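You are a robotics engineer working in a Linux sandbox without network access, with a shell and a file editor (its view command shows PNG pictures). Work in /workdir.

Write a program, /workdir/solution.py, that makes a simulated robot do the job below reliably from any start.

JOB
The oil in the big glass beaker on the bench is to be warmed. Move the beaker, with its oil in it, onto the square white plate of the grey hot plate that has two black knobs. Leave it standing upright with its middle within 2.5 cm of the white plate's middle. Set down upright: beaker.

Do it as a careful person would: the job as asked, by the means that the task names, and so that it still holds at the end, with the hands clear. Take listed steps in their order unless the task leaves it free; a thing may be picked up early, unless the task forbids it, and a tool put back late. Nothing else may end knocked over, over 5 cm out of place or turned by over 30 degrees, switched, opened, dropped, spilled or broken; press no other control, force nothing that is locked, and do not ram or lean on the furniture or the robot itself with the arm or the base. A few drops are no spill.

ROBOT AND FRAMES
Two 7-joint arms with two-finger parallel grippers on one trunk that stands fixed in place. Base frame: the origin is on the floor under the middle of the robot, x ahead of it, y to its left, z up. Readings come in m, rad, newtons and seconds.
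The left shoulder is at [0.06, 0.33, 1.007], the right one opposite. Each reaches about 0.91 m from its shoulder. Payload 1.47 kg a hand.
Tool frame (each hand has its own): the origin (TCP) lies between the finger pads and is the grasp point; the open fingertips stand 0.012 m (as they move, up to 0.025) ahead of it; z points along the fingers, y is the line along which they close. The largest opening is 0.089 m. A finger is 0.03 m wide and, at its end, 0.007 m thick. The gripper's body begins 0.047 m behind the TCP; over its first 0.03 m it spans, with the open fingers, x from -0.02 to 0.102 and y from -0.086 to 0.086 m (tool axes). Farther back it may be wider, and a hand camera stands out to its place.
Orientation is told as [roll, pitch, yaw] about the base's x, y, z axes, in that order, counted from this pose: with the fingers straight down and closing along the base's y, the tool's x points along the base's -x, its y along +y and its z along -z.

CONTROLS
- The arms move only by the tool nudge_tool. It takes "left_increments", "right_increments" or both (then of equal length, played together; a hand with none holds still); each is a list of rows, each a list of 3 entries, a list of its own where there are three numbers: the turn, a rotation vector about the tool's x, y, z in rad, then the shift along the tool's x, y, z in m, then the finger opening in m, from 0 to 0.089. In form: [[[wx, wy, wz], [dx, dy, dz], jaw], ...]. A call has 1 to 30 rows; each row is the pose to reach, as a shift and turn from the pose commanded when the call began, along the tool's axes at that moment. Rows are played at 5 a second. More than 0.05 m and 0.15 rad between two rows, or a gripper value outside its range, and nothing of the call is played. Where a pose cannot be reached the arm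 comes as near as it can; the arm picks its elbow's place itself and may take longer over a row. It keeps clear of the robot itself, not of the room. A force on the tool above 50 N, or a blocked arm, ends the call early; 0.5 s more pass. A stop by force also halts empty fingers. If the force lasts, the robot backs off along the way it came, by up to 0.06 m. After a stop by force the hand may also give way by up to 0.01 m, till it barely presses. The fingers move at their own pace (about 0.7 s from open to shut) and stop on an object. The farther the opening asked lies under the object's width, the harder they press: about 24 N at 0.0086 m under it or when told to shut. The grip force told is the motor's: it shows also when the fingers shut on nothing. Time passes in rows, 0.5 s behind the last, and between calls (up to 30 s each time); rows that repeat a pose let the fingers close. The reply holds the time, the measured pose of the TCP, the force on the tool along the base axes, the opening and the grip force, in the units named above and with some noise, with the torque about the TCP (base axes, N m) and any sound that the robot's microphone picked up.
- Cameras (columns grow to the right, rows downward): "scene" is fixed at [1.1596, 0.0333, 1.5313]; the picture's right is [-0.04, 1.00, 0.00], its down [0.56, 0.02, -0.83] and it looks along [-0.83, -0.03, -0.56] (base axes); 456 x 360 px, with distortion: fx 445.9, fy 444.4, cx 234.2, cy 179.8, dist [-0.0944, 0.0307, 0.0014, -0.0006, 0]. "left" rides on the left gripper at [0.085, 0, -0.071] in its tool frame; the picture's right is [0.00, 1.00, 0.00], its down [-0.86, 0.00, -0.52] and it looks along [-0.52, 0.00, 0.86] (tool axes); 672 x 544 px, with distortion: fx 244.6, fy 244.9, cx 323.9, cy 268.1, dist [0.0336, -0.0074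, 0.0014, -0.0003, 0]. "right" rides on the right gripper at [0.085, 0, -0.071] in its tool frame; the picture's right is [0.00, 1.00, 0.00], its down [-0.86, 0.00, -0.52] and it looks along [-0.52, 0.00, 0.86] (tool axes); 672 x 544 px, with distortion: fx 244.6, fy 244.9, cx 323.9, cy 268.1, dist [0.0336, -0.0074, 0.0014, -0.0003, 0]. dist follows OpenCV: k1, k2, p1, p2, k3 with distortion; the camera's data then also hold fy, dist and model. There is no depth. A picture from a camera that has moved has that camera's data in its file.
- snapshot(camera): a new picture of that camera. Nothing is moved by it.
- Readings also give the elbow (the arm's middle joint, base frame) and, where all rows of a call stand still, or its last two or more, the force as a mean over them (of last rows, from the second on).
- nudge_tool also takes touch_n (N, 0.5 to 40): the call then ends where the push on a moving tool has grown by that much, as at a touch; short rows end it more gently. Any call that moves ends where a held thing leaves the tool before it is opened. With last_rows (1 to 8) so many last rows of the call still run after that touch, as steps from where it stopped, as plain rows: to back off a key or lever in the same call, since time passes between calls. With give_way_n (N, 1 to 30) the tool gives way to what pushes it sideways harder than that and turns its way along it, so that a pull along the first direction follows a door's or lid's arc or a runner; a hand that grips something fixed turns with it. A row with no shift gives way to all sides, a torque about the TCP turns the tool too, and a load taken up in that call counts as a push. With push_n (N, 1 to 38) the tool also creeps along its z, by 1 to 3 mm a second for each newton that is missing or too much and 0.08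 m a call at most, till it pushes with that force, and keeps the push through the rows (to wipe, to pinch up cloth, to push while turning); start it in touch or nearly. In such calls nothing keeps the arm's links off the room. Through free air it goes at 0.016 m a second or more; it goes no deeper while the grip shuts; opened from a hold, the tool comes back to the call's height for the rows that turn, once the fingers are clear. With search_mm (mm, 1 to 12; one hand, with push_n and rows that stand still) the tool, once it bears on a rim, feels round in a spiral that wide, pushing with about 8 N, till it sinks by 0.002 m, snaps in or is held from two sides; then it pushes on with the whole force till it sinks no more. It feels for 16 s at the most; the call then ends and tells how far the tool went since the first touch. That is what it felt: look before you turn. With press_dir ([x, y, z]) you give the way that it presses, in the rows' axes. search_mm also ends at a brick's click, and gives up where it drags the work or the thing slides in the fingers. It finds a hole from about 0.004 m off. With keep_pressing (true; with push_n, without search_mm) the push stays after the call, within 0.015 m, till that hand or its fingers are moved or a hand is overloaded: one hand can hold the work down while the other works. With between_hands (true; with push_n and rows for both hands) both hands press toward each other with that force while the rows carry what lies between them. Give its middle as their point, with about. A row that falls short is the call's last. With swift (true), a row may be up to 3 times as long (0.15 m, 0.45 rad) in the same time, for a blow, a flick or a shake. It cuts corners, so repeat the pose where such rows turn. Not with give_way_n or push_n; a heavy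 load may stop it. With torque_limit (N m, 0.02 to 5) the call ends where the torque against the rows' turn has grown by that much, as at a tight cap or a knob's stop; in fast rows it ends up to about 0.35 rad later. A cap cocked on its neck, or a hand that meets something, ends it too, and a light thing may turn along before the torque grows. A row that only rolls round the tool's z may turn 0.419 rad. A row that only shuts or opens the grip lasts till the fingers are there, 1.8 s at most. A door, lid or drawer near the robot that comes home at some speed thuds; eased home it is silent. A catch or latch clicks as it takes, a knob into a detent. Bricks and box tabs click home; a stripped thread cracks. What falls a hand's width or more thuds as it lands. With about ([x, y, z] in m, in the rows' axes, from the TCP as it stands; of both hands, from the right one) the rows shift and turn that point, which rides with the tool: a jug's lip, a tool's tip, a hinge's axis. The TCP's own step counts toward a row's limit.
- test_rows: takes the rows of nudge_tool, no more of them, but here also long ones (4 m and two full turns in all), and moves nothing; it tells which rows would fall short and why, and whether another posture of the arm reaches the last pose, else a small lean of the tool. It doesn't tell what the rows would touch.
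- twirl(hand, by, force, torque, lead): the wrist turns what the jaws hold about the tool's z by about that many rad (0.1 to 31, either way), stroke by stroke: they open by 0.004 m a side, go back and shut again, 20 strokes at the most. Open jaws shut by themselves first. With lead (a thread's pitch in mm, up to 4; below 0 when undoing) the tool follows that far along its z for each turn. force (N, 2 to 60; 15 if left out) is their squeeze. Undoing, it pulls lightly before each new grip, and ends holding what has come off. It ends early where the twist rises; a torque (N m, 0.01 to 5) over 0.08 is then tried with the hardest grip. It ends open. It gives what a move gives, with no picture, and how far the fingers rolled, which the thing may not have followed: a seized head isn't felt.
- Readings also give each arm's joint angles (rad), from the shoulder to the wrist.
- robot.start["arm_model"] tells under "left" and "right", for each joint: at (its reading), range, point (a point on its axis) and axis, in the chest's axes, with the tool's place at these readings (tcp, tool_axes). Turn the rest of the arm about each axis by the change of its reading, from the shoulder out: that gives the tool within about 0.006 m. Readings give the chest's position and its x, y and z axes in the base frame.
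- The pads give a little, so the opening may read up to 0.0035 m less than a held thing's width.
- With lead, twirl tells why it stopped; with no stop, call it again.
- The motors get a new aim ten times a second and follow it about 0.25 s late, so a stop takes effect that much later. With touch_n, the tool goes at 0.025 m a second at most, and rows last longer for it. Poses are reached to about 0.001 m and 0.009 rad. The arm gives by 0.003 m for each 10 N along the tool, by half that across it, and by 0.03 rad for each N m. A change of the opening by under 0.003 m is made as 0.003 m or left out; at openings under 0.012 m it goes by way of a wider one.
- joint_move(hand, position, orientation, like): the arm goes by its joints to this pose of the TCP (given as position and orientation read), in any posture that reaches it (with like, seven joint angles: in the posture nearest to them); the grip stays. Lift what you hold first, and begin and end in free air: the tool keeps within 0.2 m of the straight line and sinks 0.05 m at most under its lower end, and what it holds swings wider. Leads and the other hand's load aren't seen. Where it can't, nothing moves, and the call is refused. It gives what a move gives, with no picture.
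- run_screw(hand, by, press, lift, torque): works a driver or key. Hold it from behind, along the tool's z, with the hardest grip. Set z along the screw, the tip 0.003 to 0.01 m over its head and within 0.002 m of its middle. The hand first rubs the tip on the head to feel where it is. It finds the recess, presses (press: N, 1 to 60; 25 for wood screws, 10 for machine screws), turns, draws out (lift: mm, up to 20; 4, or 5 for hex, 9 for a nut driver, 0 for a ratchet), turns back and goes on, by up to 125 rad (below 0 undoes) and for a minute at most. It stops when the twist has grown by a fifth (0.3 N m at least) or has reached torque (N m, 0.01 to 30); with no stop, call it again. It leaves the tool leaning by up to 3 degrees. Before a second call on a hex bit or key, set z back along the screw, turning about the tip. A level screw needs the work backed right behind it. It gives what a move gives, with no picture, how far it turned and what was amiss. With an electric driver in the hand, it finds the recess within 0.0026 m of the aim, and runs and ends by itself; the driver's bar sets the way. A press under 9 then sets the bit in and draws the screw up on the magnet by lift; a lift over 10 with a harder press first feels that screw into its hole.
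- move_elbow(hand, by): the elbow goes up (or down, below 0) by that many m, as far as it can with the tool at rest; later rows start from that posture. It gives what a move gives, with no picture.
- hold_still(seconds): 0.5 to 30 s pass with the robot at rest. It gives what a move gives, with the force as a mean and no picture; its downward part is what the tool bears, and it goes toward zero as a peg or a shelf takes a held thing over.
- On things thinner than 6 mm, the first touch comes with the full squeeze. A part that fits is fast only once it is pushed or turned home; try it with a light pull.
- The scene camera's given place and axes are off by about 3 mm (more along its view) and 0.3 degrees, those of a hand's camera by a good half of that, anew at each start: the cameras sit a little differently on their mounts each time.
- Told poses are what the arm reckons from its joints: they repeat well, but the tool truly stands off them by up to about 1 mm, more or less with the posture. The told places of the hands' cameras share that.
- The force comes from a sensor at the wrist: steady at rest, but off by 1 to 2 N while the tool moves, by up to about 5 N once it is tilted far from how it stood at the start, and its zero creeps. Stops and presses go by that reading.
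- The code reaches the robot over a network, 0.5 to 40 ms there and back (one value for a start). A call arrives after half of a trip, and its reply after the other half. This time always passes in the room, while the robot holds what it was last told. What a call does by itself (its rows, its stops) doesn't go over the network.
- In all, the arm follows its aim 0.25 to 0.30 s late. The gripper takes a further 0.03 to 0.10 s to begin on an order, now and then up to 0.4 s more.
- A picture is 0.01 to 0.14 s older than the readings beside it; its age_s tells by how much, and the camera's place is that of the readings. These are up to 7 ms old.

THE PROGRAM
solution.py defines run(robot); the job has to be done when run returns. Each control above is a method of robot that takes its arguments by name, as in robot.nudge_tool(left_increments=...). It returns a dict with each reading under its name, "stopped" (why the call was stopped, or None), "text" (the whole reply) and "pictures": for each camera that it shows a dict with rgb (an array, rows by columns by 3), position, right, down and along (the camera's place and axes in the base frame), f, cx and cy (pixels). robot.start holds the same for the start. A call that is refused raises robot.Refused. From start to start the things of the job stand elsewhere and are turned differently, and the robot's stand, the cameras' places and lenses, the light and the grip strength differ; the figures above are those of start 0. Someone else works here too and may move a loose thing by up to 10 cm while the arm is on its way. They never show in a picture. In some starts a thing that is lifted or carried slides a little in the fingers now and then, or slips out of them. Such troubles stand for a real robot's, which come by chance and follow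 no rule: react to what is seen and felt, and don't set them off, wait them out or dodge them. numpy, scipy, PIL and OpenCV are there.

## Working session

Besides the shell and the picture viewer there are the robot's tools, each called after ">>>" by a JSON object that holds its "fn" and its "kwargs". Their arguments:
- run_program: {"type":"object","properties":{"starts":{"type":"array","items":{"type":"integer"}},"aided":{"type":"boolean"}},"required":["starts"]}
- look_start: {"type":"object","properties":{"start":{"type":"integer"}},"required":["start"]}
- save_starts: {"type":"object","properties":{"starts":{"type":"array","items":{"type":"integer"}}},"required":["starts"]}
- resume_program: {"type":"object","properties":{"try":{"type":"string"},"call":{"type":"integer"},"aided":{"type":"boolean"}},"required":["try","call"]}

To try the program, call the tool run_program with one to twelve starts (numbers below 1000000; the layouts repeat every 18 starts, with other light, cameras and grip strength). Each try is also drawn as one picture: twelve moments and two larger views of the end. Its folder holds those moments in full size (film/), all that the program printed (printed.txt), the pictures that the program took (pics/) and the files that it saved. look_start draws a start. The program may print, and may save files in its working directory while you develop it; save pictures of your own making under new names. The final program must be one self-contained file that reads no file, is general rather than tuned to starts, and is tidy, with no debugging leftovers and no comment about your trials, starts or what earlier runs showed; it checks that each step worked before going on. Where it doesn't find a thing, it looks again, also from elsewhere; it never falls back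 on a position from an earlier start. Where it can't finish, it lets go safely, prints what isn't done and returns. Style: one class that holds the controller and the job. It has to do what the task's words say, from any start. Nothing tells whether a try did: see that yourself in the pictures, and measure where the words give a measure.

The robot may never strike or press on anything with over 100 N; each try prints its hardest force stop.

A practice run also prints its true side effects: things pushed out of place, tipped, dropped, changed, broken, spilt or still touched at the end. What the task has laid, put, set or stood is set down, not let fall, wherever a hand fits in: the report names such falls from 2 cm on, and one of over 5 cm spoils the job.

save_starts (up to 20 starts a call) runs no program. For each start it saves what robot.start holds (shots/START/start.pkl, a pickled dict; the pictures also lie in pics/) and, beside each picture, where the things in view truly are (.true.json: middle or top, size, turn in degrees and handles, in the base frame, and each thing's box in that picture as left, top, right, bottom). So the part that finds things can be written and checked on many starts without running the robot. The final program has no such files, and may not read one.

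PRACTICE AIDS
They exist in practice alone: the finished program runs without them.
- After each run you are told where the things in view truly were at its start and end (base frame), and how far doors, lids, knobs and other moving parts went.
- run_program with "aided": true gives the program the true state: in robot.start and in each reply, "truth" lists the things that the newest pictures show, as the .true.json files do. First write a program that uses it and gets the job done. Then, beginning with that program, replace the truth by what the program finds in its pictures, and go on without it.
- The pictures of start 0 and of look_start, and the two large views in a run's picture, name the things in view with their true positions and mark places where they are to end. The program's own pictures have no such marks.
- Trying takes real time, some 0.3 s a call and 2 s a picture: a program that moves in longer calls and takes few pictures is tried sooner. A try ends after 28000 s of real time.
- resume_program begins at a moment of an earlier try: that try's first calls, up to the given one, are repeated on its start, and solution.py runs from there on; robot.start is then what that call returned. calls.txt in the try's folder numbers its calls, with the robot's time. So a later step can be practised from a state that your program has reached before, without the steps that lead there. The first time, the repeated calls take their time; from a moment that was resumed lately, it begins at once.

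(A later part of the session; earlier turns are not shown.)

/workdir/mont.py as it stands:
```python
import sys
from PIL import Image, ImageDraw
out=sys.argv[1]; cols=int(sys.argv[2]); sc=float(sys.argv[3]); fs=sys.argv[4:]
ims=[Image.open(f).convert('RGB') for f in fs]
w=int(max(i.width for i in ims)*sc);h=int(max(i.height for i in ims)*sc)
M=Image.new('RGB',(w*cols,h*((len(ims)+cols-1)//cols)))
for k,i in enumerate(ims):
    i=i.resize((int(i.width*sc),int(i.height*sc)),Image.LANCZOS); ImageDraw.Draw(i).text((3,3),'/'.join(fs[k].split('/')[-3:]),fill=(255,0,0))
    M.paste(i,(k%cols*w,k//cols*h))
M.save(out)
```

```bash
cd /workdir && grep -v '^    fit rim' runs/006_start4/log.txt | awk '/fit plate/{c++; if(c%4!=1)next}1' | cut -c1-190 | sed -n 28,125p
```

```text
  vertical_force 28.0 left [0.526, 0.0655, 0.9834] [-0.002, 0.002, 0.899] F [-0.3, 0.1, -4.5] T [0.11, 0.11, 0.0] gap 0.0076 27.8  
  glide 30.6 left [0.5266, 0.0653, 0.9685] [-0.006, 0.002, 0.897] F [-0.1, -0.2, -3.7] T [0.05, 0.09, -0.01] gap 0.0076 27.5 stopped in row 10 (left hand): the force on the tool changed by a
  vertical_force 31.6 left [0.5266, 0.0654, 0.9685] [-0.006, 0.002, 0.897] F [-0.1, -0.3, -3.6] T [0.06, 0.08, -0.01] gap 0.0076 28.6  
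  glide 32.5 left [0.5267, 0.0654, 0.9687] [-0.004, 0.002, 0.906] F [-0.3, -0.3, -2.9] T [0.03, 0.05, -0.02] gap 0.0076 27.9  
  vertical_force 33.5 left [0.5266, 0.0654, 0.9686] [-0.004, 0.002, 0.906] F [-0.1, -0.2, -3.0] T [0.0, 0.02, -0.02] gap 0.0076 27.6  
  glide 34.5 left [0.5267, 0.0655, 0.9685] [0.0, -0.004, 0.897] F [-0.4, 0.5, -0.3] T [-0.06, -0.04, 0.01] gap 0.0076 28.6  
  vertical_force 35.5 left [0.5265, 0.0655, 0.9683] [0.0, -0.005, 0.899] F [-0.3, 0.5, -0.3] T [-0.06, -0.07, 0.01] gap 0.0076 28.4  
  set_jaw 38.0 left [0.5263, 0.0657, 0.9681] [-0.004, 0.0, 0.899] F [-0.1, -0.1, 0.1] T [0.02, -0.01, 0.0] gap 0.0399 0.0  
  glide 40.2 left [0.5269, 0.0653, 1.0247] [0.014, -0.003, 0.898] F [-0.1, 0.0, 0.0] T [0.01, -0.02, 0.0] gap 0.0399 0.0  
  glide 42.1 left [0.5259, 0.0649, 1.1172] [-0.002, -0.002, 0.899] F [-0.1, -0.3, -0.5] T [0.02, -0.02, 0.0] gap 0.0399 0.0  
  glide 45.1 left [0.3591, 0.3293, 1.2173] [0.002, -0.004, 0.002] F [0.1, 0.1, -0.1] T [-0.02, 0.01, 0.01] gap 0.0399 0.1  
  glide 46.6 left [0.3597, 0.3303, 1.2171] [0.0, 0.005, 0.002] F [-0.2, -0.1, -0.2] T [0.01, -0.03, 0.01] gap 0.0888 0.0  
  glide 48.5 right [0.4198, -0.1516, 1.1768] [-0.002, 0.0, 0.0] F [0.1, 0.0, -0.1] T [-0.01, 0.02, 0.01] gap 0.0888 0.1  
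find_plate [0.5595, -0.1523, 0.9573, -0.0016]
find_beaker [0.5614, 0.0366, 0.9828]
in_reach True
plan ('right', -0.9, [-0.0345, -0.0274, -0.023], [0.5614, 0.0366, 0.9828], True)
  glide 51.6 right [0.527, 0.0092, 1.0676] [-0.003, 0.0, -0.901] F [0.1, 0.1, -0.2] T [-0.01, 0.02, -0.01] gap 0.0399 0.1  
confirm_rim [0.5596, 0.0372, 0.9825]
  glide 53.2 right [0.5253, 0.0095, 1.0183] [-0.001, 0.0, -0.899] F [0.0, 0.0, -0.3] T [-0.01, 0.01, -0.01] gap 0.0399 0.0  
confirm_rim [0.5594, 0.0366, 0.9816]
  glide 57.0 right [0.5251, 0.0096, 0.959] [0.003, -0.002, -0.899] F [0.3, 0.1, -0.1] T [-0.02, 0.05, 0.0] gap 0.0399 0.0  
confirm_rim [0.5582, 0.0375, 0.983]
  vertical_force 58.0 right [0.5251, 0.0096, 0.9593] [0.005, -0.002, -0.899] F [0.3, 0.0, 0.1] T [-0.01, 0.05, 0.0] gap 0.0399 0.0  
  set_jaw 59.8 right [0.525, 0.0097, 0.9594] [0.007, -0.002, -0.897] F [-0.2, 0.2, 0.0] T [0.05, 0.0, 0.05] gap 0.0061 27.0  
  glide 61.3 right [0.5253, 0.0095, 0.9817] [-0.007, 0.003, -0.9] F [-0.1, -0.1, -5.0] T [-0.12, 0.14, -0.01] gap 0.0061 28.1  
  vertical_force 62.3 right [0.5254, 0.0095, 0.9816] [-0.007, 0.003, -0.9] F [0.0, -0.1, -5.0] T [-0.12, 0.15, -0.01] gap 0.0061 27.7  
held_rim_height 0.0193
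find_plate None
find_plate None
  vertical_force 63.7 right [0.5254, 0.0096, 0.9817] [-0.007, 0.003, -0.9] F [-0.2, 0.0, -5.0] T [-0.13, 0.13, -0.01] gap 0.0061 27.5  
  vertical_force 64.7 right [0.5254, 0.0096, 0.9817] [-0.007, 0.003, -0.9] F [0.0, -0.1, -4.9] T [-0.12, 0.15, -0.01] gap 0.0061 27.6  
  glide 65.6 right [0.5249, 0.0104, 0.9809] [0.004, -0.004, -0.901] F [0.2, -0.3, -5.0] T [-0.09, 0.19, 0.0] gap 0.0061 27.7  
  vertical_force 66.6 right [0.5248, 0.0102, 0.9812] [0.004, -0.004, -0.901] F [0.2, -0.3, -5.0] T [-0.09, 0.18, 0.0] gap 0.0061 27.9  
  glide 69.7 right [0.5249, 0.0102, 0.9604] [0.007, 0.003, -0.901] F [-0.2, 0.0, -3.1] T [-0.07, 0.04, -0.01] gap 0.0061 28.1 stopped in row 13 (right hand): the force on the tool changed by
  vertical_force 70.7 right [0.5251, 0.0103, 0.9607] [0.007, 0.003, -0.901] F [-0.1, 0.2, -3.3] T [-0.06, 0.04, -0.01] gap 0.0061 27.6  
  glide 71.6 right [0.5254, 0.0107, 0.9611] [-0.002, -0.002, -0.899] F [-0.7, -0.2, -1.1] T [0.08, -0.06, 0.03] gap 0.0061 28.0  
  vertical_force 72.6 right [0.5253, 0.0105, 0.9608] [0.001, 0.0, -0.899] F [-0.5, -0.3, -1.3] T [0.04, -0.07, 0.01] gap 0.0061 27.4  
  set_jaw 74.1 right [0.5254, 0.0107, 0.9595] [-0.007, 0.002, -0.899] F [0.0, -0.1, -0.2] T [0.02, -0.01, 0.0] gap 0.0399 0.1  
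  glide 76.3 right [0.5247, 0.01, 1.0174] [0.002, 0.0, -0.899] F [0.3, 0.1, -0.3] T [-0.01, 0.05, 0.0] gap 0.0399 0.0  
  glide 78.2 right [0.5246, 0.0107, 1.1172] [0.0, 0.0, -0.899] F [0.4, 0.1, -0.3] T [-0.02, 0.05, -0.01] gap 0.0399 0.0  
  glide 81.0 right [0.4188, -0.1519, 1.1771] [0.0, 0.001, -0.002] F [0.1, 0.2, -0.2] T [-0.04, 0.02, 0.0] gap 0.0399 0.1  
  glide 81.9 right [0.4199, -0.1514, 1.1771] [0.0, 0.001, -0.002] F [0.3, 0.0, -0.2] T [0.0, 0.04, 0.0] gap 0.0888 0.0  
    fit plate_outline ([0.5598, -0.1522, 0.9574, -0.0006], [0.25, 0.7031000256538391, 1.0])
find_plate [0.5598, -0.1522, 0.9574, -0.0006]
find_beaker [0.5592, 0.0356, 0.9829]
in_reach True
plan ('right', -0.9, [-0.0345, -0.0274, -0.023], [0.5592, 0.0356, 0.9829], True)
  glide 85.0 right [0.525, 0.0072, 1.0677] [-0.002, -0.007, -0.901] F [0.1, 0.2, -0.5] T [-0.03, 0.02, 0.0] gap 0.0403 0.3  
confirm_rim [0.5575, 0.036, 0.9826]
  glide 86.6 right [0.5231, 0.0097, 1.0185] [0.0, 0.002, -0.899] F [0.5, -0.1, -0.2] T [0.02, 0.07, 0.0] gap 0.0403 0.0  
confirm_rim [0.557, 0.0355, 0.9819]
  glide 90.4 right [0.523, 0.0091, 0.9595] [0.0, 0.002, -0.899] F [0.0, -0.2, -0.1] T [0.03, 0.0, -0.01] gap 0.0403 0.0  
confirm_rim [0.5563, 0.036, 0.9827]
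  vertical_force 91.4 right [0.523, 0.0091, 0.9597] [0.0, 0.002, -0.899] F [0.0, -0.2, 0.0] T [0.03, 0.0, 0.0] gap 0.0403 0.0  
  set_jaw 93.2 right [0.5229, 0.0092, 0.9598] [0.005, 0.002, -0.899] F [-0.9, -0.3, 0.2] T [0.17, -0.09, 0.03] gap 0.0057 27.7  
  glide 94.7 right [0.5234, 0.0079, 0.9809] [-0.005, 0.002, -0.899] F [0.0, 0.0, -5.0] T [-0.12, 0.15, -0.01] gap 0.0057 27.8  
  vertical_force 95.7 right [0.5232, 0.0078, 0.9809] [-0.005, 0.002, -0.899] F [-0.1, 0.0, -5.0] T [-0.12, 0.15, -0.01] gap 0.0057 27.5  
held_rim_height 0.0187
find_plate None
find_plate None
  vertical_force 97.0 right [0.5233, 0.0078, 0.9808] [-0.005, 0.002, -0.899] F [-0.1, 0.0, -5.0] T [-0.13, 0.15, -0.01] gap 0.0057 27.2  
  vertical_force 98.0 right [0.5233, 0.0078, 0.9809] [-0.005, 0.002, -0.899] F [-0.2, 0.1, -5.1] T [-0.14, 0.14, -0.01] gap 0.0057 28.0  
  glide 99.0 right [0.5227, 0.0087, 0.9813] [-0.003, 0.0, -0.899] F [-0.1, 0.0, -4.8] T [-0.13, 0.14, -0.01] gap 0.0057 28.3  
  vertical_force 100.0 right [0.5228, 0.0086, 0.9812] [-0.003, 0.0, -0.899] F [-0.1, 0.1, -4.8] T [-0.13, 0.14, -0.01] gap 0.0057 27.1  
  glide 102.9 right [0.5229, 0.0088, 0.9607] [0.012, 0.002, -0.899] F [0.1, 0.4, -3.4] T [-0.1, 0.06, 0.0] gap 0.0057 27.7 stopped in row 12 (right hand): the force on the tool changed by as
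  vertical_force 103.9 right [0.5229, 0.0088, 0.9609] [0.011, 0.0, -0.901] F [0.0, 0.2, -3.5] T [-0.11, 0.1, 0.0] gap 0.0057 27.4  
  glide 104.8 right [0.5232, 0.0092, 0.9612] [0.0, -0.004, -0.899] F [-0.3, -0.1, -1.4] T [0.07, 0.0, 0.0] gap 0.0057 27.3  
  vertical_force 105.8 right [0.5231, 0.009, 0.9609] [0.0, -0.004, -0.899] F [-0.3, 0.0, -1.2] T [0.07, -0.06, 0.02] gap 0.0057 27.0  
  set_jaw 107.6 right [0.5229, 0.0091, 0.9598] [-0.009, 0.0, -0.899] F [0.0, 0.1, -0.3] T [0.0, 0.0, 0.01] gap 0.0399 0.1  
  glide 109.7 right [0.5228, 0.009, 1.0177] [0.0, -0.004, -0.899] F [0.1, 0.1, -0.3] T [0.0, 0.01, -0.01] gap 0.0399 0.0  
  glide 111.7 right [0.5227, 0.0086, 1.1169] [0.005, 0.005, -0.899] F [-0.1, 0.1, -0.2] T [-0.02, 0.0, -0.01] gap 0.0399 0.1  
  glide 114.4 right [0.4184, -0.152, 1.1781] [0.0, -0.002, -0.005] F [-0.1, -0.1, -0.2] T [0.0, 0.0, -0.01] gap 0.0399 0.2  
  glide 115.3 right [0.4197, -0.1516, 1.1774] [0.0, -0.002, 0.003] F [0.1, 0.1, -0.1] T [-0.02, 0.02, 0.0] gap 0.0888 0.0  
find_plate [0.5594, -0.1522, 0.9574, -0.0025]
find_beaker [0.5568, 0.0338, 0.9829]
in_reach True
plan ('right', -0.9, [-0.0345, -0.0274, -0.023], [0.5568, 0.0338, 0.9829], True)
  glide 118.4 right [0.5229, 0.0056, 1.0673] [-0.007, 0.0, -0.902] F [-0.2, 0.2, -0.5] T [-0.04, -0.03, 0.01] gap 0.0403 0.1  
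confirm_rim [0.555, 0.0344, 0.9821]
  glide 120.0 right [0.5207, 0.0072, 1.0171] [0.0, -0.004, -0.9] F [-0.1, 0.2, 0.0] T [-0.04, -0.01, 0.0] gap 0.0403 0.0  
confirm_rim [0.5547, 0.0339, 0.9821]
  glide 123.8 right [0.5202, 0.007, 0.959] [0.002, 0.005, -0.9] F [0.0, 0.0, -0.1] T [0.0, 0.0, -0.01] gap 0.0403 0.0  
confirm_rim [0.5538, 0.0344, 0.9829]
  vertical_force 124.8 right [0.5203, 0.0071, 0.9593] [0.002, 0.005, -0.9] F [0.0, 0.1, -0.2] T [-0.01, 0.0, -0.01] gap 0.0403 0.0  
  set_jaw 126.5 right [0.5202, 0.0073, 0.9593] [0.005, 0.005, -0.899] F [-0.2, 0.2, -0.1] T [0.07, -0.13, 0.02] gap 0.0057 27.5  
  glide 128.1 right [0.5204, 0.0071, 0.9803] [-0.003, -0.002, -0.9] F [-0.5, -0.1, -0.3] T [0.09, 0.0, 0.03] gap 0.004 26.4  
  vertical_force 129.1 right [0.5205, 0.007, 0.9803] [-0.003, 0.0, -0.9] F [-0.5, 0.3, -0.3] T [0.09, 0.01, 0.03] gap 0.004 26.3  
  vertical_force 130.1 right [0.5206, 0.007, 0.9803] [-0.003, 0.0, -0.9] F [-0.5, 0.3, -0.3] T [0.09, 0.02, 0.04] gap 0.004 26.5  
  set_jaw 131.8 right [0.521, 0.0069, 0.981] [-0.003, 0.0, -0.9] F [0.0, -0.2, -0.2] T [0.01, 0.0, -0.01] gap 0.0399 0.2  
  glide 134.0 right [0.5207, 0.0069, 1.0393] [-0.002, 0.0, -0.9] F [0.1, 0.0, -0.2] T [0.0, 0.02, -0.01] gap 0.0399 0.1  
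  glide 135.5 right [0.5205, 0.0072, 1.1171] [0.0, -0.002, -0.901] F [0.2, 0.0, -0.5] T [-0.01, 0.03, -0.01] gap 0.0399 0.1  
  glide 138.3 right [0.419, -0.1529, 1.1766] [0.004, 0.002, 0.0] F [0.1, -0.3, -0.4] T [0.03, 0.03, -0.01] gap 0.0399 0.0  
  glide 139.2 right [0.4198, -0.1514, 1.1775] [-0.005, 0.0, 0.0] F [0.1, 0.1, -0.4] T [-0.02, 0.01, -0.01] gap 0.0888 0.0  
    fit plate_outline ([0.5594, -0.1523, 0.9574, -0.0024], [0.2547999918460846, 0.7031000256538391, 1.0])
find_plate [0.5594, -0.1523, 0.9574, -0.0024]
find_beaker [0.5549, 0.0315, 0.9828]
in_reach True
```

```bash
cd /workdir && ls runs/006_start4/pics/*.png | xargs -n1 basename | tr '\n' ' '; grep -h -E '^(confirm_rim|held_rim|plan|find_plate)' runs/006_start{1,2,12}/log.txt | cut -c1-150
```

```text
000_left.png 000_right.png 000_scene.png 003_scene.png 004_left.png 005_right.png 010_left.png 012_left.png 015_left.png 021_left.png 024_left.png 028_left.png 045_scene.png 046_left.png 047_right.png 050_right.png 052_right.png 055_right.png 061_right.png 062_scene.png 063_left.png 064_right.png 065_scene.png 066_left.png 067_right.png 084_scene.png 085_left.png 086_right.png 089_right.png 091_right.png 094_right.png 100_right.png 101_scene.png 102_left.png 103_right.png 104_scene.png 105_left.png 106_right.png 122_scene.png 123_left.png 124_right.png 127_right.png 129_right.png 132_right.png 145_scene.png 146_left.png 147_right.png 150_right.png 152_right.png 155_right.png 160_right.png 161_scene.png 162_left.png 163_right.png 164_scene.png 165_left.png 166_right.png 186_scene.png 187_left.png 188_right.png 191_right.png 193_right.png 195_right.png 201_right.png 202_scene.png 203_left.png 204_right.png 207_right.png 210_right.png 211_scene.png 212_left.png 213_right.png 224_scene.png 225_left.png 226_right.png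 find_plate [0.5583, -0.1994, 0.961, 0.0019]
find_plate [0.5592, -0.1998, 0.9587, -0.0019]
plan ('right', -0.7, [-0.0283, -0.0337, -0.023], [0.5395, -0.0097, 0.9875], True)
confirm_rim [0.4805, 0.2143, 0.9865]
confirm_rim [0.4802, 0.2144, 0.9869]
confirm_rim [0.4777, 0.2129, 0.9881]
held_rim_height 0.0182
held_rim_height 0.0203
held_rim_height 0.0183
find_plate [0.5602, -0.2044, 0.9554, -0.0036]
held_rim_height 0.0218
held_rim_height 0.018
find_plate [0.5593, -0.1978, 0.9597, -0.0014]
held_rim_height 0.0183
find_plate [0.5595, -0.1977, 0.9598, -0.0003]
find_plate [0.5583, -0.1996, 0.9588, -0.0007]
find_plate [0.6593, -0.1037, 0.9608, -0.0018]
find_plate [0.6579, -0.1031, 0.9622, -0.0029]
plan ('left', 0.9, [-0.0345, 0.0274, -0.023], [0.5584, 0.0872, 0.986], False)
confirm_rim [0.6576, 0.1563, 0.9855]
confirm_rim [0.6576, 0.1565, 0.9858]
confirm_rim [0.6549, 0.1576, 0.9884]
held_rim_height 0.0197
held_rim_height 0.0215
find_plate [0.6582, -0.1033, 0.9617, -0.003]
plan ('right', -1.1, [-0.0392, -0.02, -0.023], [0.5586, 0.0843, 0.9873], True)
confirm_rim [0.5578, 0.0881, 0.9879]
confirm_rim [0.5576, 0.0883, 0.9881]
confirm_rim [0.5566, 0.088, 0.9879]
held_rim_height 0.017
find_plate [0.6614, -0.1135, 0.955, 0.0004]
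held_rim_height 0.0181
held_rim_height 0.0184
find_plate [0.6586, -0.1004, 0.9608, -0.0014]
held_rim_height 0.0181
find_plate [0.6587, -0.1008, 0.9607, -0.0027]
find_plate [0.6589, -0.1029, 0.9607, -0.0016]
find_plate [0.6096, -0.151, 0.9572, -0.0015]
find_plate [0.6075, -0.1501, 0.9595, -0.0042]
plan ('left', 0.9, [-0.0345, 0.0274, -0.023], [0.5283, 0.0403, 0.9833], False)
confirm_rim [0.6041, 0.1315, 0.9843]
confirm_rim [0.6039, 0.1319, 0.9856]
confirm_rim [0.6018, 0.1334, 0.9876]
held_rim_height 0.0196
held_rim_height 0.0198
find_plate [0.6072, -0.15, 0.9591, -0.004]
plan ('right', -0.9, [-0.0345, -0.0274, -0.023], [0.5255, 0.0384, 0.9865], True)
confirm_rim [0.5286, 0.0418, 0.9839]
confirm_rim [0.5287, 0.0418, 0.9846]
confirm_rim [0.5287, 0.0417, 0.9839]
held_rim_height 0.0183
find_plate [0.6139, -0.1519, 0.9568, -0.0249]
held_rim_height 0.0219
held_rim_height 0.018
find_plate [0.6113, -0.1497, 0.9587, -0.0014]
find_plate [0.6083, -0.1502, 0.9585, -0.0023]
```

```bash
cd /workdir/runs/006_start4/pics && python3 /workdir/mont.py /workdir/z.png 3 0.7 062_scene.png 063_left.png 064_right.png 050_right.png 211_scene.png 213_right.png; grep -v '^    fit' ../log.txt | tail -42 | grep -E 'held|find|plan|confirm|set_jaw' | cut -c1-150
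```

```text
  set_jaw 169.4 right [0.5181, 0.0039, 0.9602] [0.011, -0.002, -0.899] F [0.2, -0.2, -0.2] T [0.03, 0.03, 0.0] gap 0.0399 0.1  
find_plate [0.5594, -0.152, 0.9575, -0.0022]
find_beaker [0.5528, 0.0287, 0.9828]
plan ('right', -0.9, [-0.0345, -0.0274, -0.023], [0.5528, 0.0287, 0.9828], True)
confirm_rim [0.5512, 0.0289, 0.9828]
confirm_rim [0.5508, 0.0284, 0.982]
confirm_rim [0.5499, 0.0287, 0.9829]
  set_jaw 188.4 right [0.5171, 0.0015, 0.96] [0.002, 0.002, -0.897] F [0.1, -0.2, 0.2] T [0.11, -0.16, -0.01] gap 0.004 26.5  
held_rim_height 0.0194
find_plate [0.5583, -0.1542, 0.9644, 0.0002]
held_rim_height 0.0184
held_rim_height 0.0137
find_plate [0.5599, -0.1518, 0.9552, -0.0026]
  set_jaw 207.8 right [0.5232, -0.1814, 1.0655] [-0.004, 0.004, -0.902] F [0.0, 0.0, -0.4] T [-0.02, 0.0, 0.0] gap 0.0399 0.0  
find_plate [0.5594, -0.1522, 0.9568, -0.0031]
find_beaker [0.5534, -0.1575, 1.0846]
```

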